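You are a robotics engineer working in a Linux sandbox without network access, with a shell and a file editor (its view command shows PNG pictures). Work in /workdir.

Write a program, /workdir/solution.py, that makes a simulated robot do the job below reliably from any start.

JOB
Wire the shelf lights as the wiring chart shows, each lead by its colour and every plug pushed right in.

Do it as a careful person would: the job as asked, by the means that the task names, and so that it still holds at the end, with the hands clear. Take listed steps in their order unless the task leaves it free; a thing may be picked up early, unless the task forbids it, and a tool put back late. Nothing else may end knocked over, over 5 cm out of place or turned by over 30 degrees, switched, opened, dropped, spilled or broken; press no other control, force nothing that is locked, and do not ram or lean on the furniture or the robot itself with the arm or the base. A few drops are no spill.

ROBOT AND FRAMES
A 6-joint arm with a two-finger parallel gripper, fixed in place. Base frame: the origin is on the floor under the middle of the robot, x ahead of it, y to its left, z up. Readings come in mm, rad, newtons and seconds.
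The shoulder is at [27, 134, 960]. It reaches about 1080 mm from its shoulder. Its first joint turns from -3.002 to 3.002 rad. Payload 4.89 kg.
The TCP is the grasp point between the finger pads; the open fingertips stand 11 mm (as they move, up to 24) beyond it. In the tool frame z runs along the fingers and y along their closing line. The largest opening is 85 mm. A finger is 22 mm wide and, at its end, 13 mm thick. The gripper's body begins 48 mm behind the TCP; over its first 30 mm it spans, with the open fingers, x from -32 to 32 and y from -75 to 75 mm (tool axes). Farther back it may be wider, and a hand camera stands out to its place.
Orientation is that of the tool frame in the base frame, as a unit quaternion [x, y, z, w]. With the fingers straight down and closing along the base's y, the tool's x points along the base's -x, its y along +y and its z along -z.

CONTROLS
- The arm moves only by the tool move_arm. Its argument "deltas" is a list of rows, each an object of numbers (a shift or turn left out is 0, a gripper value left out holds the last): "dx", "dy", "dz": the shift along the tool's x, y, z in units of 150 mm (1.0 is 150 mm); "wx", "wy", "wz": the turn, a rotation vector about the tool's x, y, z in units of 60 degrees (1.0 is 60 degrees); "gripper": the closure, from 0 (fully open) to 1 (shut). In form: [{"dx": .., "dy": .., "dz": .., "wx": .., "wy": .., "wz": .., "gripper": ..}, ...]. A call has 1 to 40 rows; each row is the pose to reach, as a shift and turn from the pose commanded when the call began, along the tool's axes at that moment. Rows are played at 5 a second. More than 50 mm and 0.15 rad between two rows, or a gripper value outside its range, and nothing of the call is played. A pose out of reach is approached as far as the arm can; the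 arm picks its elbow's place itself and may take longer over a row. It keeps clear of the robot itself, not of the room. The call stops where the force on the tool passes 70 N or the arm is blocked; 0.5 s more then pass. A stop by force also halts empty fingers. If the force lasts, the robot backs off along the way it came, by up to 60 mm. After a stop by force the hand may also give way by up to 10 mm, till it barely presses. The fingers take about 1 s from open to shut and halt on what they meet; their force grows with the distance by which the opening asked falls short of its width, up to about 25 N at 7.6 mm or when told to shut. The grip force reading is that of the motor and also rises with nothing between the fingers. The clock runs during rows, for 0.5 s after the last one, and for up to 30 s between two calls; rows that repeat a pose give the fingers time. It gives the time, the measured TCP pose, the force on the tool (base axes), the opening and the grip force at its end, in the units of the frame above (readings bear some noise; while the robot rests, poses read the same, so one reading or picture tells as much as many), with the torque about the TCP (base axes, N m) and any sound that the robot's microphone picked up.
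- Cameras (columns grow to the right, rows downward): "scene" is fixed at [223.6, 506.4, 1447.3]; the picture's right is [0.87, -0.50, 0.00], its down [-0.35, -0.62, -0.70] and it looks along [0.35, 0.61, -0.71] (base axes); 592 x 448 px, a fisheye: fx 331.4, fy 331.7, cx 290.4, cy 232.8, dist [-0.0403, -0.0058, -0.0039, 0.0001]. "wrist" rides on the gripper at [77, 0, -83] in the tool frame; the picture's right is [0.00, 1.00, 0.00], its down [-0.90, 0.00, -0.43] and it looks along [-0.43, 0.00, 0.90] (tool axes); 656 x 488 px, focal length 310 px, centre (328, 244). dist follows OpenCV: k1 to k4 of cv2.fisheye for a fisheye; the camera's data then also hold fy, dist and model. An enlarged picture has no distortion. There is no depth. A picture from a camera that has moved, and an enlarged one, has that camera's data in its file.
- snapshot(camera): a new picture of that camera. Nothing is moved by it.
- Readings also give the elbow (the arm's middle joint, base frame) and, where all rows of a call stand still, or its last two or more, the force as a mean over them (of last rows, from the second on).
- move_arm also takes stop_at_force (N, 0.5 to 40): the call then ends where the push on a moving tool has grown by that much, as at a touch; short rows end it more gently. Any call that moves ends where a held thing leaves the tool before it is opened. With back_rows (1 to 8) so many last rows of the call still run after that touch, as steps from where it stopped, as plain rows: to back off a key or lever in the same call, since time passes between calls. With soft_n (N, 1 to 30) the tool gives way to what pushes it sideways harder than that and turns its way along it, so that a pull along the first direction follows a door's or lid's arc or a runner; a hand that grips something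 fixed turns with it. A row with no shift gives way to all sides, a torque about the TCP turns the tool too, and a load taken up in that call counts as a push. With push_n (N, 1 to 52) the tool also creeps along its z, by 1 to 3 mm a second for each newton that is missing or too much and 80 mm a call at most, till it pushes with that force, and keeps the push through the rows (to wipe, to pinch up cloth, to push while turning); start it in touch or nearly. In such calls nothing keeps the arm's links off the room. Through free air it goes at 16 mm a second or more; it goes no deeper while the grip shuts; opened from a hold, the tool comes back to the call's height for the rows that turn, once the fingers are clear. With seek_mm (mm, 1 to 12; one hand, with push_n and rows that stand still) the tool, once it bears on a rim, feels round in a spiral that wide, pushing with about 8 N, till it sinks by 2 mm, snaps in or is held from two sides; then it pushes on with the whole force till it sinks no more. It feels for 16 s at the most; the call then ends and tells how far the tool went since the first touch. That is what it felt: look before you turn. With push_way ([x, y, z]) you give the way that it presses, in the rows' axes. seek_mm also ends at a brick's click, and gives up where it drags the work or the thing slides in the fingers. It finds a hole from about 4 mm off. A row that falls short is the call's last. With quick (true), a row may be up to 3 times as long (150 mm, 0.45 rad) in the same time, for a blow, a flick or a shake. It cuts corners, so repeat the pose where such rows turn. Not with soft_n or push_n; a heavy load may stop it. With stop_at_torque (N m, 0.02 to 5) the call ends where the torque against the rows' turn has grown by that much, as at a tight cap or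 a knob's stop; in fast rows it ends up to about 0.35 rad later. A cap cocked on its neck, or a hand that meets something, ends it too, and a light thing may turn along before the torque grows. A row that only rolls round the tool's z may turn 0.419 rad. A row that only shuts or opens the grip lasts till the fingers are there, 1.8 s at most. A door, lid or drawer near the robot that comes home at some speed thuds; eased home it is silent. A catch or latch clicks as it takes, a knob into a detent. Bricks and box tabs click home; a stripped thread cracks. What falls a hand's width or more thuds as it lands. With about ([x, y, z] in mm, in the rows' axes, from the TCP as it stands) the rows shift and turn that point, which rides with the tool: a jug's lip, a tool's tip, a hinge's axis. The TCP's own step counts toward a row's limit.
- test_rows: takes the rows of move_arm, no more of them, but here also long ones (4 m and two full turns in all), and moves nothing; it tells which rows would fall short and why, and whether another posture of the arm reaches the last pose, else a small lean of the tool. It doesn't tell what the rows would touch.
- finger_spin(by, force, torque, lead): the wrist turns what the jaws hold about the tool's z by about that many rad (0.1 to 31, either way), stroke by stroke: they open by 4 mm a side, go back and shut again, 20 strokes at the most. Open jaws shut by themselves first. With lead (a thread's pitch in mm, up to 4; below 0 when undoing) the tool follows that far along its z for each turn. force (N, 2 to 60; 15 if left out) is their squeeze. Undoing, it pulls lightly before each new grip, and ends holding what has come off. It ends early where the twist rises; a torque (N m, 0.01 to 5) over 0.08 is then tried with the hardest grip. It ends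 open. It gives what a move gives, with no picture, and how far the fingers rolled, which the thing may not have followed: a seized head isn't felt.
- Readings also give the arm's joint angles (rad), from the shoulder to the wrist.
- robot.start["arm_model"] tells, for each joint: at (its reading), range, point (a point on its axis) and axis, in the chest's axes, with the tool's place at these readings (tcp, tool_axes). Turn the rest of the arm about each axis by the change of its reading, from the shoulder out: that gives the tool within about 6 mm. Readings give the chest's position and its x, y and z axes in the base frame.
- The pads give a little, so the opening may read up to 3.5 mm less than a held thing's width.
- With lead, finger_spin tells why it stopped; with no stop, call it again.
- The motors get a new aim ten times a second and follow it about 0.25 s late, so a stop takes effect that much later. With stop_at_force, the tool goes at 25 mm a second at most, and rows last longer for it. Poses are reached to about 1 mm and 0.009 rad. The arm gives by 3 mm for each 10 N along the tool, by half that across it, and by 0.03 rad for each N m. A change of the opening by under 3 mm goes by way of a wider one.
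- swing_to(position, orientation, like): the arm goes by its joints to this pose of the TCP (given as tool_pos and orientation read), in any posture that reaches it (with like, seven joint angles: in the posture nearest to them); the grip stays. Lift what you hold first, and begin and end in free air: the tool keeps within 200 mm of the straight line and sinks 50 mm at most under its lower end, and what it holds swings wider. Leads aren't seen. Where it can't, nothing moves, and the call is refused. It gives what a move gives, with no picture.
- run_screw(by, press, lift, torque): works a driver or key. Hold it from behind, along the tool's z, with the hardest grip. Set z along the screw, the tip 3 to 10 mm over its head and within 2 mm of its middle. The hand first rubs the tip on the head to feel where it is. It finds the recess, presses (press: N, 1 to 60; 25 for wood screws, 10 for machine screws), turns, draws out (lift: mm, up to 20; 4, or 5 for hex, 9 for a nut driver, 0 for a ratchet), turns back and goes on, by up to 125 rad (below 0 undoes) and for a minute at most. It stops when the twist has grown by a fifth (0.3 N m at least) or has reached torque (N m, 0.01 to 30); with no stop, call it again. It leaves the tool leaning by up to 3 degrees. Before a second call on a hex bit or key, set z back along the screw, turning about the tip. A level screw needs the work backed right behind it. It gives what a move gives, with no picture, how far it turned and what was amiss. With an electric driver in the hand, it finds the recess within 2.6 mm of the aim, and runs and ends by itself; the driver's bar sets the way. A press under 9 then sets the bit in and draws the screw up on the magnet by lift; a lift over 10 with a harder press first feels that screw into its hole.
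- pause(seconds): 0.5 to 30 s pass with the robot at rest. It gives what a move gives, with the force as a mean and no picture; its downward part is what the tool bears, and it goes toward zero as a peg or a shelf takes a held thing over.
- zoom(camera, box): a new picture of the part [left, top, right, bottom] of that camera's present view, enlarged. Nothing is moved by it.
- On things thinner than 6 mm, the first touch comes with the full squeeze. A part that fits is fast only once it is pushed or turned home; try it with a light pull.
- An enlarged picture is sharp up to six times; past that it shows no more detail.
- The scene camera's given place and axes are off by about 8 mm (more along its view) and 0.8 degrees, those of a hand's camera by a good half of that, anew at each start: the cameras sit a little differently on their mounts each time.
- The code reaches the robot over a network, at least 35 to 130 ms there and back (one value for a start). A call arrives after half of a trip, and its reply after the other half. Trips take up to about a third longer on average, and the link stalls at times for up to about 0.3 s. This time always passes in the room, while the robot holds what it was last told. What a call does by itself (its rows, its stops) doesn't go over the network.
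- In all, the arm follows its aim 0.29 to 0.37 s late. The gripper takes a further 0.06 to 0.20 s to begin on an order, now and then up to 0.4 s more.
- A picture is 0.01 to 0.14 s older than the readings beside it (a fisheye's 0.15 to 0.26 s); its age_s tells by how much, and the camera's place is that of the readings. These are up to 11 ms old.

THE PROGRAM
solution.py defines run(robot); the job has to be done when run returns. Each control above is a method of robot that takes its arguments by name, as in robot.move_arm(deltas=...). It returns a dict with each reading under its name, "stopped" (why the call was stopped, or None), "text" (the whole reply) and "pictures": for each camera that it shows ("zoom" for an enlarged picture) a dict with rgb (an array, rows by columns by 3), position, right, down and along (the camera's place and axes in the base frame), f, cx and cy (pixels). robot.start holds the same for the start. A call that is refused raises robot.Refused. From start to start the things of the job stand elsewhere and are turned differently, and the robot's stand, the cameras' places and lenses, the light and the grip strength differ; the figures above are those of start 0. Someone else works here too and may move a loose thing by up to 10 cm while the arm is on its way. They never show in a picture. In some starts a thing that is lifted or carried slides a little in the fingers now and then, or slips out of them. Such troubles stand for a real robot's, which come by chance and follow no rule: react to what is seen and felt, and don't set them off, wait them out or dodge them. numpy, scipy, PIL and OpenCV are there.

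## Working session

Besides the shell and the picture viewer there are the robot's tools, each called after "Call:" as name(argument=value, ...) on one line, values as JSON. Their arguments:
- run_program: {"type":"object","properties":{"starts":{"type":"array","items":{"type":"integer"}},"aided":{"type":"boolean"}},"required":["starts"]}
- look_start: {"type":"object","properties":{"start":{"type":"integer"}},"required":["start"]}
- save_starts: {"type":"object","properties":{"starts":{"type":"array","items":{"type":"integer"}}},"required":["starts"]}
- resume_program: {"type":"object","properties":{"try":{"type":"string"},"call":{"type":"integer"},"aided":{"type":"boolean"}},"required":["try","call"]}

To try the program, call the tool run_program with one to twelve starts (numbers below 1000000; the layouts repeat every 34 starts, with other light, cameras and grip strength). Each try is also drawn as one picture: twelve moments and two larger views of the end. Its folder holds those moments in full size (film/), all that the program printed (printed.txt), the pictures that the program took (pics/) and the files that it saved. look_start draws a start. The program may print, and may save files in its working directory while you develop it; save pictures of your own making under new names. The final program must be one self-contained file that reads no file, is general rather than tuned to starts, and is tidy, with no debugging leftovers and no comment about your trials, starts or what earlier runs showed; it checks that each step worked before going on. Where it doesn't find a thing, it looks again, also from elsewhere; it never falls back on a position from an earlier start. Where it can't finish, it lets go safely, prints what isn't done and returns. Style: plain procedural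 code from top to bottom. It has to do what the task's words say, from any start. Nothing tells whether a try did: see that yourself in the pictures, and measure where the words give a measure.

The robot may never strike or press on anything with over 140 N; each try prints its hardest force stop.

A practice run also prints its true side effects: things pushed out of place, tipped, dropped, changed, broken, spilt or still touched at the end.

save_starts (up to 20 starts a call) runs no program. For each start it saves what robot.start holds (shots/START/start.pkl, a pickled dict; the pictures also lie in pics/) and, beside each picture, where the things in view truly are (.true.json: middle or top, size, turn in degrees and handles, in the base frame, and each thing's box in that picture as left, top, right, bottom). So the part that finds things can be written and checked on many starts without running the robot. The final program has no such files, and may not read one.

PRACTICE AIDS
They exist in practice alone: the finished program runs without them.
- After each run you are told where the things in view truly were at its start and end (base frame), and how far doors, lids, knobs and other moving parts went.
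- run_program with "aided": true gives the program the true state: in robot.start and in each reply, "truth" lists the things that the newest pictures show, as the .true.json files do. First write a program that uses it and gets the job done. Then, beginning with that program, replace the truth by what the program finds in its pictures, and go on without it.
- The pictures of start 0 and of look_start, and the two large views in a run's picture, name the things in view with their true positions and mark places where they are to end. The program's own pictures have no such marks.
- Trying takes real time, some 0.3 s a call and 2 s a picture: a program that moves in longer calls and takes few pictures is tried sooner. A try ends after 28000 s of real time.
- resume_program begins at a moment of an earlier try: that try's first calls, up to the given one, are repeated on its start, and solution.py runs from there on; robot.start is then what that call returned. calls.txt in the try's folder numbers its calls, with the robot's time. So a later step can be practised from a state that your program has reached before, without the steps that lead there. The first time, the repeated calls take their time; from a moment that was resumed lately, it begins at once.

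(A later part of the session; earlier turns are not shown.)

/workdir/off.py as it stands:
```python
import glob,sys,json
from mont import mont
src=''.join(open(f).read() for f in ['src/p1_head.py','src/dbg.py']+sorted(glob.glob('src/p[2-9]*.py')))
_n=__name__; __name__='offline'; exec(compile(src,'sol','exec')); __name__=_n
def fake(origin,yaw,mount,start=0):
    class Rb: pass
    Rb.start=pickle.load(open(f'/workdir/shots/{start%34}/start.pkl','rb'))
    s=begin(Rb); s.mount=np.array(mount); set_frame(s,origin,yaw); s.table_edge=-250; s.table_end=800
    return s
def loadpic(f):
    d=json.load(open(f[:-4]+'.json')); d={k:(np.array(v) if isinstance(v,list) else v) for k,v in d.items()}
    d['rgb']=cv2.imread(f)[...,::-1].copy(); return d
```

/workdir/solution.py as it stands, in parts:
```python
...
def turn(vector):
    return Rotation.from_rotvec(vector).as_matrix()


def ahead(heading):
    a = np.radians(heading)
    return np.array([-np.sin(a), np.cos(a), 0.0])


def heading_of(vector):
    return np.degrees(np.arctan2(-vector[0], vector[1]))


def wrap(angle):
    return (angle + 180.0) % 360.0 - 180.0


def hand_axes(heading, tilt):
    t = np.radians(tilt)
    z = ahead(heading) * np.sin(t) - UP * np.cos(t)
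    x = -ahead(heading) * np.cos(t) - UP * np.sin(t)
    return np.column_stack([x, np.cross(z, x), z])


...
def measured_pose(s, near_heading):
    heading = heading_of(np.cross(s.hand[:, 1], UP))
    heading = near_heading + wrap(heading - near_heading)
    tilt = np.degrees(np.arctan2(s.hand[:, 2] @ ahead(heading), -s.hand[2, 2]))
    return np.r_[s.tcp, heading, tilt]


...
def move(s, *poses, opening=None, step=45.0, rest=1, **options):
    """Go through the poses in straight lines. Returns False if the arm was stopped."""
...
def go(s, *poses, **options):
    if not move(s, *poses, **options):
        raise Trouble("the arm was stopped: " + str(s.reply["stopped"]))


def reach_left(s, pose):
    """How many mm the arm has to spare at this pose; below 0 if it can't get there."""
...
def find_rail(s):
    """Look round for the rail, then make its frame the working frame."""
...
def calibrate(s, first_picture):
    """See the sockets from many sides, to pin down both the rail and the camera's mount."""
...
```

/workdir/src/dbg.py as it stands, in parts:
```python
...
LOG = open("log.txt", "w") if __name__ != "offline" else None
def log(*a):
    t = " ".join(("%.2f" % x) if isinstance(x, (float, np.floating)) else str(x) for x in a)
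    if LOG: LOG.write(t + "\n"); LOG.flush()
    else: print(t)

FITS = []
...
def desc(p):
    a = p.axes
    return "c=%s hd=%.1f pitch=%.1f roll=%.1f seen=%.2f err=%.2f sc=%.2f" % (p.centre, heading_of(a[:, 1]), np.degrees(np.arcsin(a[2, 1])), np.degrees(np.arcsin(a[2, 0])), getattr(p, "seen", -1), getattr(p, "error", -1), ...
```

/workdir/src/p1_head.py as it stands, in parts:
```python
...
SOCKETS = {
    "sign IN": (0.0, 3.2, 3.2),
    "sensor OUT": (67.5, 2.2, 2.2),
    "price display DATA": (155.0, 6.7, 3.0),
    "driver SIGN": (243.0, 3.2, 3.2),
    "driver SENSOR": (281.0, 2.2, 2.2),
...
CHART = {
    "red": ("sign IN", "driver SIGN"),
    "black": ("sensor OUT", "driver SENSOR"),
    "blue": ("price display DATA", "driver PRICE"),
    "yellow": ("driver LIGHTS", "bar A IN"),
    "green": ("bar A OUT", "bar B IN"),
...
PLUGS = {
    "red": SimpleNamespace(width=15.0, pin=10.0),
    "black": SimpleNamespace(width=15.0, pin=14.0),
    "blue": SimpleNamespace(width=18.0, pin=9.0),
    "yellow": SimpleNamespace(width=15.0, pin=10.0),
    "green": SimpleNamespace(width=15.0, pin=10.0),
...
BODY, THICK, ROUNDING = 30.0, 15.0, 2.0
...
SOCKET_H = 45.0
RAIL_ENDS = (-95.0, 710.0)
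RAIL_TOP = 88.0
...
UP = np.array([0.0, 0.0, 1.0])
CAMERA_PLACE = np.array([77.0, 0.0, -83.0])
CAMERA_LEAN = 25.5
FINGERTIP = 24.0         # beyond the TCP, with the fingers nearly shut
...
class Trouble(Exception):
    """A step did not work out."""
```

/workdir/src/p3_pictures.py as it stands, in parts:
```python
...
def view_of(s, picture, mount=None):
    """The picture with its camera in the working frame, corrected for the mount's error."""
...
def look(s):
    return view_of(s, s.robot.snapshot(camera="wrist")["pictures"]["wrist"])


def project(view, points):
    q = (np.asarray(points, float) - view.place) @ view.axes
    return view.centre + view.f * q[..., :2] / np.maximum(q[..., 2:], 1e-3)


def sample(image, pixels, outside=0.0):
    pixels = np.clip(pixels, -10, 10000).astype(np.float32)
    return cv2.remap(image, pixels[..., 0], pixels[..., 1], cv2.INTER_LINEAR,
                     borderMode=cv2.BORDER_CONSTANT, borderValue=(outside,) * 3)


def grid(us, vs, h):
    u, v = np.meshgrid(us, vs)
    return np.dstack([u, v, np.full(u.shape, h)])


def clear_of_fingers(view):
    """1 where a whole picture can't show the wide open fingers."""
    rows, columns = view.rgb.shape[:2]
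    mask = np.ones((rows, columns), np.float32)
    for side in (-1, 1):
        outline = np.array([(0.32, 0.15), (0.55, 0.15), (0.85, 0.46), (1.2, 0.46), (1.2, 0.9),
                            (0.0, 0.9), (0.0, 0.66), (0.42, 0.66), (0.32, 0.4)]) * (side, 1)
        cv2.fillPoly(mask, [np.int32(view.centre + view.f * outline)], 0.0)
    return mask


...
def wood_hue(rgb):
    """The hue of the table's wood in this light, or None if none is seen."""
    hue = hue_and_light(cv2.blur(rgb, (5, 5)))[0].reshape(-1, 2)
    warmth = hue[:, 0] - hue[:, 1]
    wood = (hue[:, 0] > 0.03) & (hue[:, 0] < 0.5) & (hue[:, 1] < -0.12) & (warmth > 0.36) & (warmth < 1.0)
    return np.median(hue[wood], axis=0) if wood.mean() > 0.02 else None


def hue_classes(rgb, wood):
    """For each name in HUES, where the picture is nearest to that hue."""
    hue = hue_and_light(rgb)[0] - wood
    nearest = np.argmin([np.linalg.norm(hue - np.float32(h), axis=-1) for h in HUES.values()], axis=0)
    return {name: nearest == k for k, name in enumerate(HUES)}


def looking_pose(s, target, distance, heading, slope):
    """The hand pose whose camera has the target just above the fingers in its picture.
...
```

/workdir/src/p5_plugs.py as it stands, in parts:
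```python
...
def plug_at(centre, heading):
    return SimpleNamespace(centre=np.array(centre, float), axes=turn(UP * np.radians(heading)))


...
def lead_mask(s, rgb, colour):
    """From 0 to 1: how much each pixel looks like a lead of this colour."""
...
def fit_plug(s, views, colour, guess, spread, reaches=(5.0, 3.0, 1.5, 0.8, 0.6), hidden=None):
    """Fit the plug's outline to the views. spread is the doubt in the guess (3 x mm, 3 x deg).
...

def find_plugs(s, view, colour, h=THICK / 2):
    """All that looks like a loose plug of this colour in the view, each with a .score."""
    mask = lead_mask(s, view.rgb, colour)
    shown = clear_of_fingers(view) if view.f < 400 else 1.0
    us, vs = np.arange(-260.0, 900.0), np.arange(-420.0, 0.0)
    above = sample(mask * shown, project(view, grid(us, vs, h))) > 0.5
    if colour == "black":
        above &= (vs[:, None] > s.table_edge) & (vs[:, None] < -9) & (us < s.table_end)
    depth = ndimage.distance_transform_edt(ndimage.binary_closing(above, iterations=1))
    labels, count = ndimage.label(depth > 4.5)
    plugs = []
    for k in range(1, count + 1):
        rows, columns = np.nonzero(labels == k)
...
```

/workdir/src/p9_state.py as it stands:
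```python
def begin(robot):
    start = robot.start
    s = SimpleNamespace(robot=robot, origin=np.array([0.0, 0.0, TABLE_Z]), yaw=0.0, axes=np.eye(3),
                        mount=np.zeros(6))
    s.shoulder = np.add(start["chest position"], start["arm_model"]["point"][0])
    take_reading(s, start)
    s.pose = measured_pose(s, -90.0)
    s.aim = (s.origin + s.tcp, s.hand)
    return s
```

```bash
cd /workdir; sed -i 's/^BODY, THICK, ROUNDING = .*/BODY, THICK, ROUNDING = 30.0, 15.0, 3.0/; s/^SLEEVE = ((-15.0, 4.4), (-25.0, 3.0)) .*/SLEEVE = ((-15.0, 4.5), (-25.0, 3.0))    # (place along the plug, radius)\nLYING_H = 8.3/' src/p1_head.py
sed -i 's/def find_plugs(s, view, colour, h=THICK \/ 2):/def find_plugs(s, view, colour, h=LYING_H):/' src/p5_plugs.py
python3 - <<'E'
p='/workdir/src/p5_plugs.py'; t=open(p).read()
t=t.replace('''    shown = clear_of_fingers(view) if view.f < 400 else 1.0
''','''    shown = clear_of_fingers(view) if view.f < 400 else np.ones_like(mask)
    for name in s.seated:
        cover(shown, view, box_corners((SOCKETS[name][0], -20.0, SOCKET_H), (11.0, 22.0, 9.0)), 0.0)
''')
open(p,'w').write(t)
p='/workdir/src/p3_pictures.py'; t=open(p).read()
t=t.replace('''def project(view, points):''','''def look_closely(s, point, half_size):
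    """An enlarged picture that shows about half_size mm above and below the point."""
    mount = turn(s.mount[3:])
    lean = np.radians(CAMERA_LEAN)
    axes = s.hand @ np.array([[0, -np.cos(lean), -np.sin(lean)], [1, 0, 0], [0, -np.sin(lean), np.cos(lean)]])
    q = (point - s.tcp - s.hand @ CAMERA_PLACE - axes @ s.mount[:3]) @ axes @ mount
    size = np.array(s.wrist["rgb"].shape[1::-1], float)
    half = size / 2 * np.clip(s.wrist["f"] * half_size / q[2] / (size[1] / 2), 1 / 6, 1.0)
    middle = np.clip(size / 2 + s.wrist["f"] * q[:2] / q[2], half, size - half)
    box = [int(round(x)) for x in (*(middle - half), *(middle + half))]
    return view_of(s, s.robot.zoom(camera="wrist", box=box)["pictures"]["zoom"])


def project(view, points):''')
t=t.replace('''def clear_of_fingers(view):''','''def box_corners(middle, half):
    return np.add(middle, np.multiply(half, [(x, y, z) for x in (-1, 1) for y in (-1, 1) for z in (-1, 1)]))


def cover(mask, view, points, value=1.0):
    """Paint over what the points' hull takes up in the view."""
    pixels = np.clip(project(view, points), -5000, 5000)
    cv2.fillConvexPoly(mask, cv2.convexHull(np.int32(np.round(pixels))), value)


def clear_of_fingers(view):''')
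open(p,'w').write(t)
p='/workdir/src/p9_state.py'; t=open(p).read()
t=t.replace("mount=np.zeros(6))","mount=np.zeros(6), wrist=start[\"pictures\"][\"wrist\"], seated={}, held=None)")
open(p,'w').write(t)
E
cat > src/p6_survey.py <<'E'
# ---------------------------------------------------------------- surveying the table

def seated_plug(name):
    return plug_at((SOCKETS[name][0], -BODY / 2, SOCKET_H), 0.0)


def pose_over(s, target, distance, headings=(0.0,), slopes=(75, 68, 61, 54, 47, 40)):
    """The steepest view of the target that the arm can take up, or None."""
    for slope in slopes:
        for heading in headings:
            pose = looking_pose(s, np.array(target, float), distance, heading, slope)
            if reach_left(s, pose) > 0 and room_left(pose, 85.0) > 8:
                return pose
    return None


def travel(s, pose, opening=None, rest=2):
    """Take the empty hand to the pose, keeping above the devices and the leads."""
    h = max(min(s.pose[2], pose[2]), 135.0)
    way = [np.r_[s.pose[:2], h, s.pose[3:]]] if s.pose[2] < h else []
    way += [np.r_[pose[:2], h, pose[3:]]] if pose[2] < h else []
    go(s, *way, pose, opening=opening, rest=rest)


def measure_table(s, views):
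    """Find the table's front edge and its right end from where the wood stops."""
    us, vs = np.arange(0.0, 1000.0, 2.0), np.arange(-400.0, -20.0, 2.0)
    wood = np.max([sample(hue_classes(view.rgb, s.wood)["wood"].astype(np.float32), project(view, grid(us, vs, 0.0)))
                   for view in views], axis=0)
    s.table_edge = vs[np.argmax(np.cumsum(0.5 - wood[:, :350].mean(1)))]
    s.table_end = us[np.argmax(np.cumsum(wood[(vs > s.table_edge + 10) & (vs < -50)].mean(0) - 0.5))]
    log("table", s.table_edge, s.table_end)


def survey(s, stations=(90.0, 540.0)):
    """Look over the table: keep s.seated true to what is seen, and list the loose plugs."""
    views = []
    for u in sorted(stations, key=lambda u: abs(u - s.pose[0])):
        travel(s, pose_over(s, (u, -95.0, 0.0), 390.0, (0.0, -15.0, -30.0)), opening=85)
        views.append(look(s))
    if s.wood is None:
        s.wood = wood_hue(np.vstack([view.rgb[:290] for view in views]))
        measure_table(s, views)
    s.views = views
    for name, colour in list(s.seated.items()):
        points = seated_plug(name).centre + grid([-3.0, 0.0, 3.0], [-12.0, -6.0, 0.0, 6.0], 5.0)
        view = min(views, key=lambda view: abs(view.place[0] - SOCKETS[name][0]))
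        share = sample(lead_mask(s, view.rgb, colour), project(view, points)).mean()
        if share < 0.5:
            log("LOST from", name, share)
            del s.seated[name]
    s.loose = {}
    for colour, names in CHART.items():
        wanted = sum(name not in s.seated for name in names)
        found = []
        for view in views if wanted else []:
            for plug in find_plugs(s, view, colour):
                plug.rank = plug.score - abs(plug.centre[0] - view.place[0]) / 2000.0
                found.append(plug)
        plugs = []
        for plug in sorted(found, key=lambda plug: -plug.rank):
            if plug.score > 0.4 and all(np.linalg.norm(plug.centre - other.centre) > 14 for other in plugs):
                plugs.append(plug)
        s.loose[colour] = sorted(plugs[:wanted], key=lambda plug: plug.centre[0])
        if wanted:
            log("  loose", colour, [(p.centre[:2].round().tolist(), round(heading_of(p.axes[:, 1])), round(float(p.score), 2)) for p in plugs])
    log_map(s, views)


E
cat > src/p7_hand.py <<'E'
# ---------------------------------------------------------------- taking hold of a plug

def room_left(pose, opening):
    """The gap in mm between the hand and the devices, the chart and the goods at the left."""
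    half = opening / 2
    boxes = [((0, 0, 5), (11, half + 13, 19)), ((0, 0, -31), (19, min(half + 38, 75), 17)),
             ((0, 0, -75), (34, 75, 27)), ((0, 0, -195), (48, 48, 95)), ((78, 0, -96), (27, 24, 23))]
    cube = np.stack(np.meshgrid(*[np.linspace(-1, 1, 5)] * 3), axis=-1).reshape(-1, 3)
    points = np.vstack([np.add(middle, cube * size) for middle, size in boxes])
    u, v, h = (pose[:3] + points @ hand_axes(pose[3], pose[4]).T).T
    beside = np.maximum(RAIL_ENDS[0] - u, u - RAIL_ENDS[1])
    return min(np.max([beside, -v, h - RAIL_TOP], axis=0).min(), np.max([beside, -8 - v, h - 9], axis=0).min(),
               np.maximum(135 - v, h - 360).min(), np.maximum(u + 185, h - 215).min(), h[-len(cube):].min() - 8)


def grip_pose(plug, heading, tilt, along=0.0, clearance=1.0):
    """The hand round the plug, with its lowest edge this far above the plug's underside."""
    axes = hand_axes(heading, tilt)
    tips = plug.centre + along * ahead(heading)
    tips[2] = max(0.0, plug.centre[2] - LYING_H) + clearance + 11.0 * abs(np.sin(np.radians(tilt)))
    return np.r_[tips - FINGERTIP * axes[:, 2], heading, tilt]


def hold_pose(held, centre, heading):
    """The hand pose that puts the held plug level at this place."""
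    return np.r_[np.array(centre) - hand_axes(heading, held.tilt) @ held.offset, heading, held.tilt]


def held_plug(s):
    """Where the held plug is now."""
    level = s.hand @ hand_axes(0.0, s.held.tilt).T
    return SimpleNamespace(centre=s.tcp + s.hand @ s.held.offset, axes=level)


def note_hold(s, colour, plug):
    pitch = np.degrees(np.arcsin(plug.axes[2, 1]))
    s.held = SimpleNamespace(colour=colour, offset=s.hand.T @ (plug.centre - s.tcp),
                             tilt=measured_pose(s, s.pose[3])[4] - pitch)


def see_held(s):
    """Measure how the plug sits in the fingers. Returns False if it isn't there."""
    colour, expected = s.held.colour, held_plug(s)
    if abs(s.width - PLUGS[colour].width) > 3.3:
        return False
    view = look_closely(s, expected.centre, 24.0)
    hidden = np.zeros(view.rgb.shape[:2], np.float32)
    half = PLUGS[colour].width / 2
    for side in (-1, 1):
        thick = 7.0 if colour == "black" else 0.3
        finger = box_corners((0, side * (half + thick - 0.3), 5.0), (11.3, thick, 19.3))
        cover(hidden, view, s.tcp + finger @ s.hand.T)
    plug = fit_plug(s, [view], colour, expected, np.array([0.7, 3.0, 3.0, 6.0, 0.3, 0.3]),
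                    (3.0, 2.0, 1.2, 0.7, 0.6), hidden)
    log("  held", desc(plug), "shift", (plug.centre - expected.centre) @ expected.axes, "w", s.width)
    if plug.seen < 0.5:
        return False
    note_hold(s, colour, plug)
    return True


def see_loose(s, colour, rough):
    """Look at a loose plug from nearby. Returns its pose and the view, or None."""
    heading = heading_of(rough.axes[:, 1])
    pose = pose_over(s, rough.centre, 210.0, (np.clip(heading, -90, 90), np.clip(heading, -45, 45), 0.0, -30.0))
    if pose is None:
        return None
    travel(s, pose, opening=85)
    view = look_closely(s, rough.centre, 50.0)
    near = [plug for plug in find_plugs(s, view, colour)
            if plug.score > 0.4 and np.linalg.norm(plug.centre - rough.centre) < 30]
    if not near:
        return None
    plug = min(near, key=lambda plug: np.linalg.norm(plug.centre - rough.centre))
    plug = fit_plug(s, [view], colour, plug, np.array([4.0, 4.0, 1.0, 4.0, 3.0, 10.0]))
    log("  near", desc(plug))
    return plug, view


def pick_up(s, colour, rough, socket):
    """Take the plug so that it can go into the socket. Returns whether it is held."""
    seen = see_loose(s, colour, rough)
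    if seen is None:
        return False
    plug, first_view = seen
    heading = heading_of(plug.axes[:, 1])
    width = PLUGS[colour].width
    for tilt in (25.0, 30.0, 35.0, 39.0, 21.0):
        pose = grip_pose(plug, heading, tilt)
        at_socket = grip_pose(seated_plug(socket), 0.0, tilt)
        if min(reach_left(s, pose), reach_left(s, at_socket)) > 0 and room_left(pose, width + 12) > 3:
            break
    else:
        raise Trouble("no grip for the %s plug" % colour)
    travel(s, pose + (0, 0, 32, 0, 0), opening=width + 12)
    view = look_closely(s, plug.centre, 30.0)
    plug = fit_plug(s, [first_view, view], colour, plug, np.array([4.0, 4.0, 4.0, 10.0, 10.0, 10.0]))
    log("  over", desc(plug), "tilt", tilt)
    if plug.seen < 0.4:
        return False
    heading += wrap(heading_of(plug.axes[:, 1]) - heading)
    pose = grip_pose(plug, heading, tilt)
    go(s, pose + (0, 0, 17, 0, 0), rest=0)
    landed = move(s, pose, step=6.0, stop_at_force=5.0)
    log("  down", landed, s.tcp - pose[:3], s.force)
    go(s, s.pose, opening=0)
    axes = turn(UP * np.radians(heading)) @ turn([np.arcsin(plug.axes[2, 1]), 0, 0])
    centre = plug.centre - s.hand[:, 1] * (s.hand[:, 1] @ (plug.centre - s.tcp))
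    note_hold(s, colour, SimpleNamespace(centre=centre, axes=axes))
    log("  shut", s.width, s.force)
    return abs(s.width - width) < 2.0


def let_go(s):
    """Open a little and draw the fingers off along their own length."""
    width = s.width
    s.held = None
    go(s, s.pose, opening=max(width, 15.0) + 9.0)
    go(s, s.pose + np.r_[-30.0 * hand_axes(*s.pose[3:])[:, 2], 0, 0], rest=0)


E
cat > src/p8_plugging.py <<'E'
# ---------------------------------------------------------------- plugging in

CARRY_H, LANE_V, STAND_OFF = 66.0, -110.0, -80.0


def carry(s, socket, tethered):
    """Bring the held plug in front of its socket, with the rest of the lead trailing."""
    start, heading = held_plug(s).centre, s.pose[3]
    u = SOCKETS[socket][0]
    back = start - 15.0 * ahead(heading) * tethered
    way = [(np.r_[back[:2], 30.0], heading)]
    side = np.sign(u - start[0])
    turned = np.array([start[0] + side * min(abs(u - start[0]), 60.0), LANE_V, CARRY_H])
    way += [(turned, 0.0), ((u, LANE_V, CARRY_H), 0.0), ((u, STAND_OFF, SOCKET_H + 8.0), 0.0)]
    return move(s, *[hold_pose(s.held, centre, heading) for centre, heading in way], step=25.0, rest=2)


def push_in(s, socket, shift=(0.0, 0.0)):
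    """Push the held plug at the socket till it goes no farther. Returns the gap left."""
    pin = PLUGS[s.held.colour].pin
    target = seated_plug(socket).centre + (shift[0], 0.0, shift[1])
    pose = hold_pose(s.held, target - (0.0, pin + 3.0, 0.0), 0.0)
    go(s, pose - (0, 10, 0, 0, 0), pose, step=25.0, rest=3)
    miss = held_plug(s).centre - target
    log("  before", miss, s.force)
    pose[[0, 2]] -= np.where(np.abs(miss[[0, 2]]) > 0.5, 0.7 * miss[[0, 2]], 0.0)
    push, advance = 0.0, 7.0
    for _ in range(10):
        pose[1] += advance
        moved = move(s, pose, step=2.5, rest=3)
        push, gap = -s.force[1], target[1] - held_plug(s).centre[1]
        log("  push", advance, held_plug(s).centre - target, s.force, s.reply.get("heard"), s.halt)
        if not moved or push > 18.0 or gap < -3.0:
            break
        advance = np.clip((23.0 - push) / 3.3, 1.5, 5.0)
    for _ in range(3):
        if push < 4.0:
            break
        go(s, s.pose - (0, min((push - 1.0) / 3.6, 5.0), 0, 0, 0), step=2.5, rest=3)
        push = -s.force[1]
    log("  eased", held_plug(s).centre - target, s.force)
    return gap


def plug_in(s, colour, rough, socket):
    """Take this loose plug to the socket. Returns whether it went right in."""
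    tethered = any(name in s.seated for name in CHART[colour])
    log("PLUG", colour, rough.centre, "->", socket, s.reply["time"])
    if not pick_up(s, colour, rough, socket):
        if s.held:
            let_go(s)
        return False
    carried = carry(s, socket, tethered)
    log("  carried", carried, s.halt, s.force, s.width)
    for attempt in range(3):
        if not see_held(s):
            break
        if push_in(s, socket) < 2.5:
            s.seated[socket] = colour
            let_go(s)
            return True
        go(s, hold_pose(s.held, (SOCKETS[socket][0], -45.0, SOCKET_H), 0.0),
           hold_pose(s.held, (SOCKETS[socket][0], STAND_OFF, SOCKET_H + 8.0), 0.0), step=15.0, rest=2)
    go(s, hold_pose(s.held, (SOCKETS[socket][0], LANE_V, 14.0), 0.0), step=15.0)
    let_go(s)
    return False


def next_plug(s):
    for colour in sorted(ORDER, key=lambda colour: -sum(name in s.seated for name in CHART[colour])):
        free, plugs = [name for name in CHART[colour] if name not in s.seated], s.loose[colour]
        if not free or len(plugs) < len(free):
            continue
        if len(free) == 1:
            return colour, plugs[0], free[0]
        leftward = np.mean([plug.centre[0] for plug in plugs]) > np.mean([SOCKETS[name][0] for name in free])
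        k = 0 if leftward else 1
        return colour, plugs[k], free[k]
    return None


ORDER = ("red", "black", "blue", "yellow", "green")


E
sed -i 's/seated={}, held=None)/seated={}, held=None, wood=None)/' src/p9_state.py
cat > src/t2.py <<'E'
def run(robot):
    s = begin(robot)
    calibrate(s, find_rail(s))
    pickle.dump(dict(origin=s.origin,yaw=s.yaw,mount=s.mount),open('state.pkl','wb'))
    try:
        for _ in range(14):
            survey(s)
            job = next_plug(s)
            if job is None: break
            plug_in(s, *job)
    except Trouble as e:
        log("TROUBLE", e)
        survey(s)
    print(len(s.seated))
E
cat >> src/dbg.py <<'E'
MAPS = []
def log_map(s, views):
    us, vs = np.arange(-220.0, 860.0, 1.5), np.arange(40.0, -340.0, -1.5)
    G = grid(us, vs, 5.0)
    near = np.argmin([np.abs(G[..., 0] - v.place[0]) for v in views], axis=0)
    ims = [sample(v.rgb[..., ::-1].copy(), project(v, G)) for v in views]
    im = np.take_along_axis(np.array(ims), near[None, ..., None], 0)[0]
    im = np.clip(im * 1.4, 0, 255).astype(np.uint8)
    for c, ps in s.loose.items():
        for p in ps:
            a, b = p.centre, p.centre + 35 * p.axes[:, 1]
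            f = lambda q: (int((q[0] + 220) / 1.5), int((40 - q[1]) / 1.5))
            cv2.line(im, f(a), f(b), (255, 255, 255), 1)
    MAPS.append(im)
    if LOG: cv2.imwrite("map%02d.jpg" % len(MAPS), im)
    log("SURVEY", len(MAPS), "fits so far", len(FITS))

E
cat > build.sh <<'E'
cat src/p1_head.py src/dbg.py src/p[2-9]*.py src/$1 > solution.py
E
sh build.sh t2.py; python3 -m pyflakes solution.py 2>/dev/null; python3 - <<'E'
from off import *
import off
for k in (1,11,12,22):
    d=pickle.load(open(f'runs/008_start{k}/state.pkl','rb')); s=fake(d['origin'],d['yaw'],d['mount'],k)
    V=[view_of(s,p) for p in d['pics']]
    s.wood=wood_hue(np.vstack([view.rgb[:290] for view in V])); measure_table(s,V)
    t=time.time()
    for c in CHART:
        print(c,[[(p.centre[:2].round().tolist(), round(heading_of(p.axes[:, 1])), round(float(p.score), 2)) for p in find_plugs(s,v,c)] for v in V[::2]])
    print(time.time()-t,[pose_over(s, (u, -95.0, 0.0), 390.0, (0.0, -15.0, -30.0)) for u in (90,540)])
E
```

```text
table -250.00 832.00
red [[([292.0, -172.0], -80, 0.99), ([361.0, -100.0], -20, 0.98)], [([290.0, -173.0], -80, 0.93), ([359.0, -98.0], -20, 0.95), ([861.0, -28.0], -70, 0.49)]]
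black [[], [([583.0, -89.0], 20, 0.68), ([713.0, -49.0], 10, 0.65)]]
blue [[([8.0, -115.0], -30, 0.85), ([-90.0, -64.0], -30, 0.88)], []]
yellow [[([69.0, -171.0], 30, 0.94), ([120.0, -163.0], 50, 0.91)], []]
green [[([419.0, -72.0], -20, 0.91), ([343.0, -48.0], -20, 0.94)], [([418.0, -72.0], -20, 0.88), ([343.0, -47.0], -20, 0.92)]]
4.026473760604858 [array([  90.  , -127.25,  286.71,    0.  ,   -5.5 ]), array([ 540.  , -127.25,  286.71,    0.  ,   -5.5 ])]
table -250.00 834.00
red [[([204.0, -70.0], 10, 0.9), ([364.0, -49.0], 10, 0.95)], [([900.0, -131.0], 110, 0.56), ([204.0, -70.0], 10, 0.96), ([363.0, -49.0], 10, 0.96)]]
black [[], [([583.0, -92.0], 0, 0.68), ([716.0, -91.0], 0, 0.62)]]
blue [[([-4.0, -80.0], -10, 0.94), ([-112.0, -60.0], -10, 0.57)], []]
yellow [[([55.0, -137.0], 20, 0.93), ([132.0, -113.0], 20, 0.93)], []]
green [[([414.0, -113.0], 10, 0.84)], [([414.0, -114.0], 10, 0.77), ([490.0, -93.0], 10, 0.84)]]
4.238797903060913 [array([  90.  , -127.25,  286.71,    0.  ,   -5.5 ]), array([ 540.  , -127.25,  286.71,    0.  ,   -5.5 ])]
table -250.00 834.00
red [[([302.0, -42.0], 0, 0.97)], [([897.0, -131.0], 110, 0.53), ([300.0, -40.0], 0, 0.98)]]
black [[], [([562.0, -132.0], 10, 0.77), ([695.0, -107.0], 0, 0.58)]]
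blue [[([-37.0, -88.0], -30, 0.9)], []]
yellow [[([136.0, -116.0], -30, 0.91), ([71.0, -68.0], -40, 0.88)], []]
green [[([336.0, -72.0], 20, 0.86), ([416.0, -49.0], 10, 0.87)], [([336.0, -72.0], 20, 0.94), ([420.0, -60.0], -150, 0.58)]]
2.987926721572876 [array([  90.  , -127.25,  286.71,    0.  ,   -5.5 ]), array([ 540.  , -127.25,  286.71,    0.  ,   -5.5 ])]
table -252.00 834.00
red [[([301.0, -61.0], -20, 0.94)], [([894.0, -173.0], 110, 0.57), ([455.0, -104.0], -10, 0.97), ([299.0, -59.0], -10, 0.95)]]
black [[], [([698.0, -102.0], -20, 0.69), ([574.0, -51.0], -20, 0.61)]]
blue [[([13.0, -175.0], -20, 0.88), ([-93.0, -143.0], -20, 0.85)], []]
yellow [[([76.0, -90.0], 0, 0.96), ([156.0, -88.0], 0, 0.97)], []]
green [[([417.0, -73.0], 0, 0.95)], [([415.0, -73.0], 0, 0.91), ([496.0, -70.0], 0, 0.91)]]
2.828859329223633 [array([  90.  , -127.25,  286.71,    0.  ,   -5.5 ]), array([ 540.  , -161.95,  280.65,    0.  ,    1.5 ])]
```

```bash
cd /workdir && ls && cat build.sh && for f in src/p1_head.py src/dbg.py src/p2_motion.py src/p3_pictures.py; do echo "=== $f"; cat $f; done
```

```text
ba0.pkl
ba0.py
base.py
build.sh
geo.py
mont.py
off.py
pics
runs
shots
solution.py
src
start0
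t.py
v
cat src/p1_head.py src/dbg.py src/p[2-9]*.py src/$1 > solution.py
=== src/p1_head.py
"""Wire the shelf lights: find the rail of devices, then plug in each lead by its colour.

Lengths are in mm and angles in degrees. Once the rail is found, all places are in its
frame: u runs along the sockets from the sign's, v into the devices' fronts, h up from
the table. A hand pose is (u, v, h, heading, tilt): heading 0 faces the devices, and
with a positive tilt the fingers point ahead.
"""
from types import SimpleNamespace

import cv2
import numpy as np
from scipy import ndimage
from scipy.optimize import least_squares
from scipy.spatial.transform import Rotation

# The sockets from left to right: place along the rail, half width and half height.
SOCKETS = {
    "sign IN": (0.0, 3.2, 3.2),
    "sensor OUT": (67.5, 2.2, 2.2),
    "price display DATA": (155.0, 6.7, 3.0),
    "driver SIGN": (243.0, 3.2, 3.2),
    "driver SENSOR": (281.0, 2.2, 2.2),
    "driver PRICE": (319.0, 6.7, 3.0),
    "driver LIGHTS": (357.0, 3.2, 3.2),
    "bar A IN": (422.0, 3.2, 3.2),
    "bar A OUT": (518.0, 3.2, 3.2),
    "bar B IN": (582.0, 3.2, 3.2),
    "bar B OUT": (678.0, 3.2, 3.2),
}
# The wiring chart: each lead's left and right socket.
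CHART = {
    "red": ("sign IN", "driver SIGN"),
    "black": ("sensor OUT", "driver SENSOR"),
    "blue": ("price display DATA", "driver PRICE"),
    "yellow": ("driver LIGHTS", "bar A IN"),
    "green": ("bar A OUT", "bar B IN"),
}
# The plugs: a rounded box with a pin in front and a sleeve for the cable behind.
PLUGS = {
    "red": SimpleNamespace(width=15.0, pin=10.0),
    "black": SimpleNamespace(width=15.0, pin=14.0),
    "blue": SimpleNamespace(width=18.0, pin=9.0),
    "yellow": SimpleNamespace(width=15.0, pin=10.0),
    "green": SimpleNamespace(width=15.0, pin=10.0),
}
BODY, THICK, ROUNDING = 30.0, 15.0, 3.0
SLEEVE = ((-15.0, 4.5), (-25.0, 3.0))    # (place along the plug, radius)
LYING_H = 8.3

TABLE_Z = 740.0          # a work table's height, refined from the sockets
SOCKET_H = 45.0
RAIL_ENDS = (-95.0, 710.0)
RAIL_TOP = 88.0

# Hues as log(red / green) and log(blue / green), counted from the table's wood.
HUES = {
    "wood": (0.0, 0.0),
    "grey": (-0.22, 0.32),
    "red": (0.68, 0.23),
    "yellow": (-0.07, -0.84),
    "green": (-0.84, -0.04),
    "blue": (-0.64, 0.85),
}

UP = np.array([0.0, 0.0, 1.0])
CAMERA_PLACE = np.array([77.0, 0.0, -83.0])
CAMERA_LEAN = 25.5
FINGERTIP = 24.0         # beyond the TCP, with the fingers nearly shut
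ARM_SPAN = 806.0         # upper arm and forearm, a little short of straight


class Trouble(Exception):
    """A step did not work out."""


=== src/dbg.py
import pickle, time
np.set_printoptions(precision=2, suppress=True, linewidth=200)
LOG = open("log.txt", "w") if __name__ != "offline" else None
def log(*a):
    t = " ".join(("%.2f" % x) if isinstance(x, (float, np.floating)) else str(x) for x in a)
    if LOG: LOG.write(t + "\n"); LOG.flush()
    else: print(t)

FITS = []
def log_fit(views, matches, plug, colour):
    ims = []
    for view, points, normals, edges, scale in matches:
        im = view.rgb[..., ::-1].copy()
        P, _, _ = silhouette(view, colour, plug, 0.5)
        for q in project(view, plug.centre + P @ plug.axes.T):
            cv2.circle(im, tuple(np.int32(np.round(np.clip(q, -999, 9999)))), 1, (255, 255, 255), -1)
        for q in edges:
            cv2.circle(im, tuple(np.int32(np.round(q))), 2, (255, 0, 255), -1)
        ims.append(cv2.rotate(im, cv2.ROTATE_180))
    FITS.append(ims)
    if LOG: cv2.imwrite("fit%03d.jpg" % len(FITS), ims[-1])
def desc(p):
    a = p.axes
    return "c=%s hd=%.1f pitch=%.1f roll=%.1f seen=%.2f err=%.2f sc=%.2f" % (p.centre, heading_of(a[:, 1]), np.degrees(np.arcsin(a[2, 1])), np.degrees(np.arcsin(a[2, 0])), getattr(p, "seen", -1), getattr(p, "error", -1), getattr(p, "score", -1))

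MAPS = []
def log_map(s, views):
    us, vs = np.arange(-220.0, 860.0, 1.5), np.arange(40.0, -340.0, -1.5)
    G = grid(us, vs, 5.0)
    near = np.argmin([np.abs(G[..., 0] - v.place[0]) for v in views], axis=0)
    ims = [sample(v.rgb[..., ::-1].copy(), project(v, G)) for v in views]
    im = np.take_along_axis(np.array(ims), near[None, ..., None], 0)[0]
    im = np.clip(im * 1.4, 0, 255).astype(np.uint8)
    for c, ps in s.loose.items():
        for p in ps:
            a, b = p.centre, p.centre + 35 * p.axes[:, 1]
            f = lambda q: (int((q[0] + 220) / 1.5), int((40 - q[1]) / 1.5))
            cv2.line(im, f(a), f(b), (255, 255, 255), 1)
    MAPS.append(im)
    if LOG: cv2.imwrite("map%02d.jpg" % len(MAPS), im)
    log("SURVEY", len(MAPS), "fits so far", len(FITS))

=== src/p2_motion.py
# ---------------------------------------------------------------- moving the arm

def turn(vector):
    return Rotation.from_rotvec(vector).as_matrix()


def ahead(heading):
    a = np.radians(heading)
    return np.array([-np.sin(a), np.cos(a), 0.0])


def heading_of(vector):
    return np.degrees(np.arctan2(-vector[0], vector[1]))


def wrap(angle):
    return (angle + 180.0) % 360.0 - 180.0


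def hand_axes(heading, tilt):
    t = np.radians(tilt)
    z = ahead(heading) * np.sin(t) - UP * np.cos(t)
    x = -ahead(heading) * np.cos(t) - UP * np.sin(t)
    return np.column_stack([x, np.cross(z, x), z])


def in_base(s, pose):
    return s.origin + s.axes @ pose[:3], s.axes @ hand_axes(pose[3], pose[4])


def take_reading(s, reply):
    """Keep the measured hand (s.tcp, s.hand), the force and the opening."""
    s.reply = reply
    s.tcp = s.axes.T @ (np.array(reply["tool_pos"]) - s.origin)
    s.hand = s.axes.T @ Rotation.from_quat(reply["orientation"]).as_matrix()
    s.force = s.axes.T @ np.array(reply.get("mean force", reply["ft_force"]))
    s.width = reply["width"]


def measured_pose(s, near_heading):
    heading = heading_of(np.cross(s.hand[:, 1], UP))
    heading = near_heading + wrap(heading - near_heading)
    tilt = np.degrees(np.arctan2(s.hand[:, 2] @ ahead(heading), -s.hand[2, 2]))
    return np.r_[s.tcp, heading, tilt]


def set_frame(s, origin, yaw):
    """Work from now on in the frame with this origin and turn (both in the base frame)."""
    heading = s.pose[3] + s.yaw - yaw
    s.origin, s.yaw, s.axes = np.array(origin, float), yaw, turn(UP * np.radians(yaw))
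    take_reading(s, s.reply)
    s.pose = measured_pose(s, heading)


def closure(width):
    return float(np.clip((91.0 - width) / 93.0 if width < 60 else 0.0, 0.0, 1.0))


def move(s, *poses, opening=None, step=45.0, rest=1, **options):
    """Go through the poses in straight lines. Returns False if the arm was stopped."""
    path, last = [], s.pose
    for pose in np.array(poses, float):
        change = pose - last
        count = max(1.0, np.linalg.norm(change[:3]) / step, np.linalg.norm(change[3:]) / 7.5)
        path += list(np.linspace(last, pose, int(np.ceil(count)) + 1)[1:])
        last = pose
    path += [last] * rest
    for part in np.array_split(np.array(path), -(-len(path) // 22)):
        place, axes = s.aim
        rows = []
        for pose in part:
            to_place, to_axes = in_base(s, pose)
            shift = axes.T @ (to_place - place) / 150.0
            spin = Rotation.from_matrix(axes.T @ to_axes).as_rotvec() / np.radians(60)
            rows.append(dict(zip(("dx", "dy", "dz", "wx", "wy", "wz"), map(float, [*shift, *spin]))))
            if opening is not None:
                rows[-1]["gripper"] = 1.0 if opening == 0 else closure(opening)
        take_reading(s, s.robot.move_arm(deltas=rows, **options))
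        now_place, now_axes = s.origin + s.axes @ s.tcp, s.axes @ s.hand
        s.halt = s.reply["stopped"] or s.reply.get("out of reach, approached as far as the arm can")
        if s.halt:
            s.aim, s.pose = (now_place, now_axes), measured_pose(s, part[len(part) // 2, 3])
            return False
        # Rows count from the commanded pose, which is never told. In free air the
        # readings scatter round it, so their running mean keeps track of it.
        trust = 0.3 if rest and np.linalg.norm(s.force) < 2.5 else 0.0
        miss = Rotation.from_matrix(to_axes.T @ now_axes).as_rotvec()
        s.aim = (to_place + trust * (now_place - to_place), to_axes @ turn(trust * miss))
        s.pose = part[-1]
    return True


def go(s, *poses, **options):
    if not move(s, *poses, **options):
        raise Trouble("the arm was stopped: " + str(s.halt))


def reach_left(s, pose):
    """How many mm the arm has to spare at this pose; below 0 if it can't get there."""
    place, axes = in_base(s, np.asarray(pose, float))
    wrist = place - 242.0 * axes[:, 2] - s.shoulder
    swing = np.arctan2(wrist[1], wrist[0]) - np.arcsin(min(1.0, 134.0 / np.hypot(*wrist[:2])))
    side = np.array([-np.sin(swing), np.cos(swing), 0.0])
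    outward = np.cross(axes[:, 2], side)
    outward /= np.linalg.norm(outward)
    roll = np.degrees(np.arctan2(outward @ axes[:, 1], -outward @ axes[:, 0]))
    guess = np.degrees(swing) - (pose[3] + s.yaw + 90.0)
    roll = guess + wrap(roll - guess)
    stretch = np.linalg.norm(wrist - 134.0 * side - 100.0 * outward)
    return min(ARM_SPAN - stretch, stretch - 200.0, 5.0 * (168.0 - abs(roll)))


=== src/p3_pictures.py
# ---------------------------------------------------------------- pictures

def view_of(s, picture, mount=None):
    """The picture with its camera in the working frame, corrected for the mount's error."""
    mount = s.mount if mount is None else mount
    left, _, right = np.linalg.svd(np.column_stack([picture[k] for k in ("right", "down", "along")]))
    axes = left @ right
    place = picture["position"] + axes @ mount[:3]
    return SimpleNamespace(picture=picture, rgb=picture["rgb"], f=picture["f"],
                           centre=np.array([picture["cx"], picture["cy"]]) - 0.5,
                           place=s.axes.T @ (place - s.origin),
                           axes=s.axes.T @ axes @ turn(mount[3:]))


def look(s):
    return view_of(s, s.robot.snapshot(camera="wrist")["pictures"]["wrist"])


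def look_closely(s, point, half_size):
    """An enlarged picture that shows about half_size mm above and below the point."""
    mount = turn(s.mount[3:])
    lean = np.radians(CAMERA_LEAN)
    axes = s.hand @ np.array([[0, -np.cos(lean), -np.sin(lean)], [1, 0, 0], [0, -np.sin(lean), np.cos(lean)]])
    q = (point - s.tcp - s.hand @ CAMERA_PLACE - axes @ s.mount[:3]) @ axes @ mount
    size = np.array(s.wrist["rgb"].shape[1::-1], float)
    half = size / 2 * np.clip(s.wrist["f"] * half_size / q[2] / (size[1] / 2), 1 / 6, 1.0)
    middle = np.clip(size / 2 + s.wrist["f"] * q[:2] / q[2], half, size - half)
    box = [int(round(x)) for x in (*(middle - half), *(middle + half))]
    return view_of(s, s.robot.zoom(camera="wrist", box=box)["pictures"]["zoom"])


def project(view, points):
    q = (np.asarray(points, float) - view.place) @ view.axes
    return view.centre + view.f * q[..., :2] / np.maximum(q[..., 2:], 1e-3)


def sample(image, pixels, outside=0.0):
    pixels = np.clip(pixels, -10, 10000).astype(np.float32)
    return cv2.remap(image, pixels[..., 0], pixels[..., 1], cv2.INTER_LINEAR,
                     borderMode=cv2.BORDER_CONSTANT, borderValue=(outside,) * 3)


def grid(us, vs, h):
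    u, v = np.meshgrid(us, vs)
    return np.dstack([u, v, np.full(u.shape, h)])


def box_corners(middle, half):
    return np.add(middle, np.multiply(half, [(x, y, z) for x in (-1, 1) for y in (-1, 1) for z in (-1, 1)]))


def cover(mask, view, points, value=1.0):
    """Paint over what the points' hull takes up in the view."""
    pixels = np.clip(project(view, points), -5000, 5000)
    cv2.fillConvexPoly(mask, cv2.convexHull(np.int32(np.round(pixels))), value)


def clear_of_fingers(view):
    """1 where a whole picture can't show the wide open fingers."""
    rows, columns = view.rgb.shape[:2]
    mask = np.ones((rows, columns), np.float32)
    for side in (-1, 1):
        outline = np.array([(0.32, 0.15), (0.55, 0.15), (0.85, 0.46), (1.2, 0.46), (1.2, 0.9),
                            (0.0, 0.9), (0.0, 0.66), (0.42, 0.66), (0.32, 0.4)]) * (side, 1)
        cv2.fillPoly(mask, [np.int32(view.centre + view.f * outline)], 0.0)
    return mask


def hue_and_light(rgb):
    logs = np.log(rgb.astype(np.float32) + 6.0)
    return logs[..., [0, 2]] - logs[..., [1]], np.log(rgb.astype(np.float32).mean(-1) + 6.0)


def wood_hue(rgb):
    """The hue of the table's wood in this light, or None if none is seen."""
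    hue = hue_and_light(cv2.blur(rgb, (5, 5)))[0].reshape(-1, 2)
    warmth = hue[:, 0] - hue[:, 1]
    wood = (hue[:, 0] > 0.03) & (hue[:, 0] < 0.5) & (hue[:, 1] < -0.12) & (warmth > 0.36) & (warmth < 1.0)
    return np.median(hue[wood], axis=0) if wood.mean() > 0.02 else None


def hue_classes(rgb, wood):
    """For each name in HUES, where the picture is nearest to that hue."""
    hue = hue_and_light(rgb)[0] - wood
    nearest = np.argmin([np.linalg.norm(hue - np.float32(h), axis=-1) for h in HUES.values()], axis=0)
    return {name: nearest == k for k, name in enumerate(HUES)}


def looking_pose(s, target, distance, heading, slope):
    """The hand pose whose camera has the target just above the fingers in its picture.

    slope is the angle of the line of sight below the horizontal.
    """
    sight = ahead(heading) * np.cos(np.radians(slope)) - UP * np.sin(np.radians(slope))
    tilt = 90.0 - slope - CAMERA_LEAN + 5.0
    return np.r_[target - distance * sight - hand_axes(heading, tilt) @ CAMERA_PLACE, heading, tilt]
```

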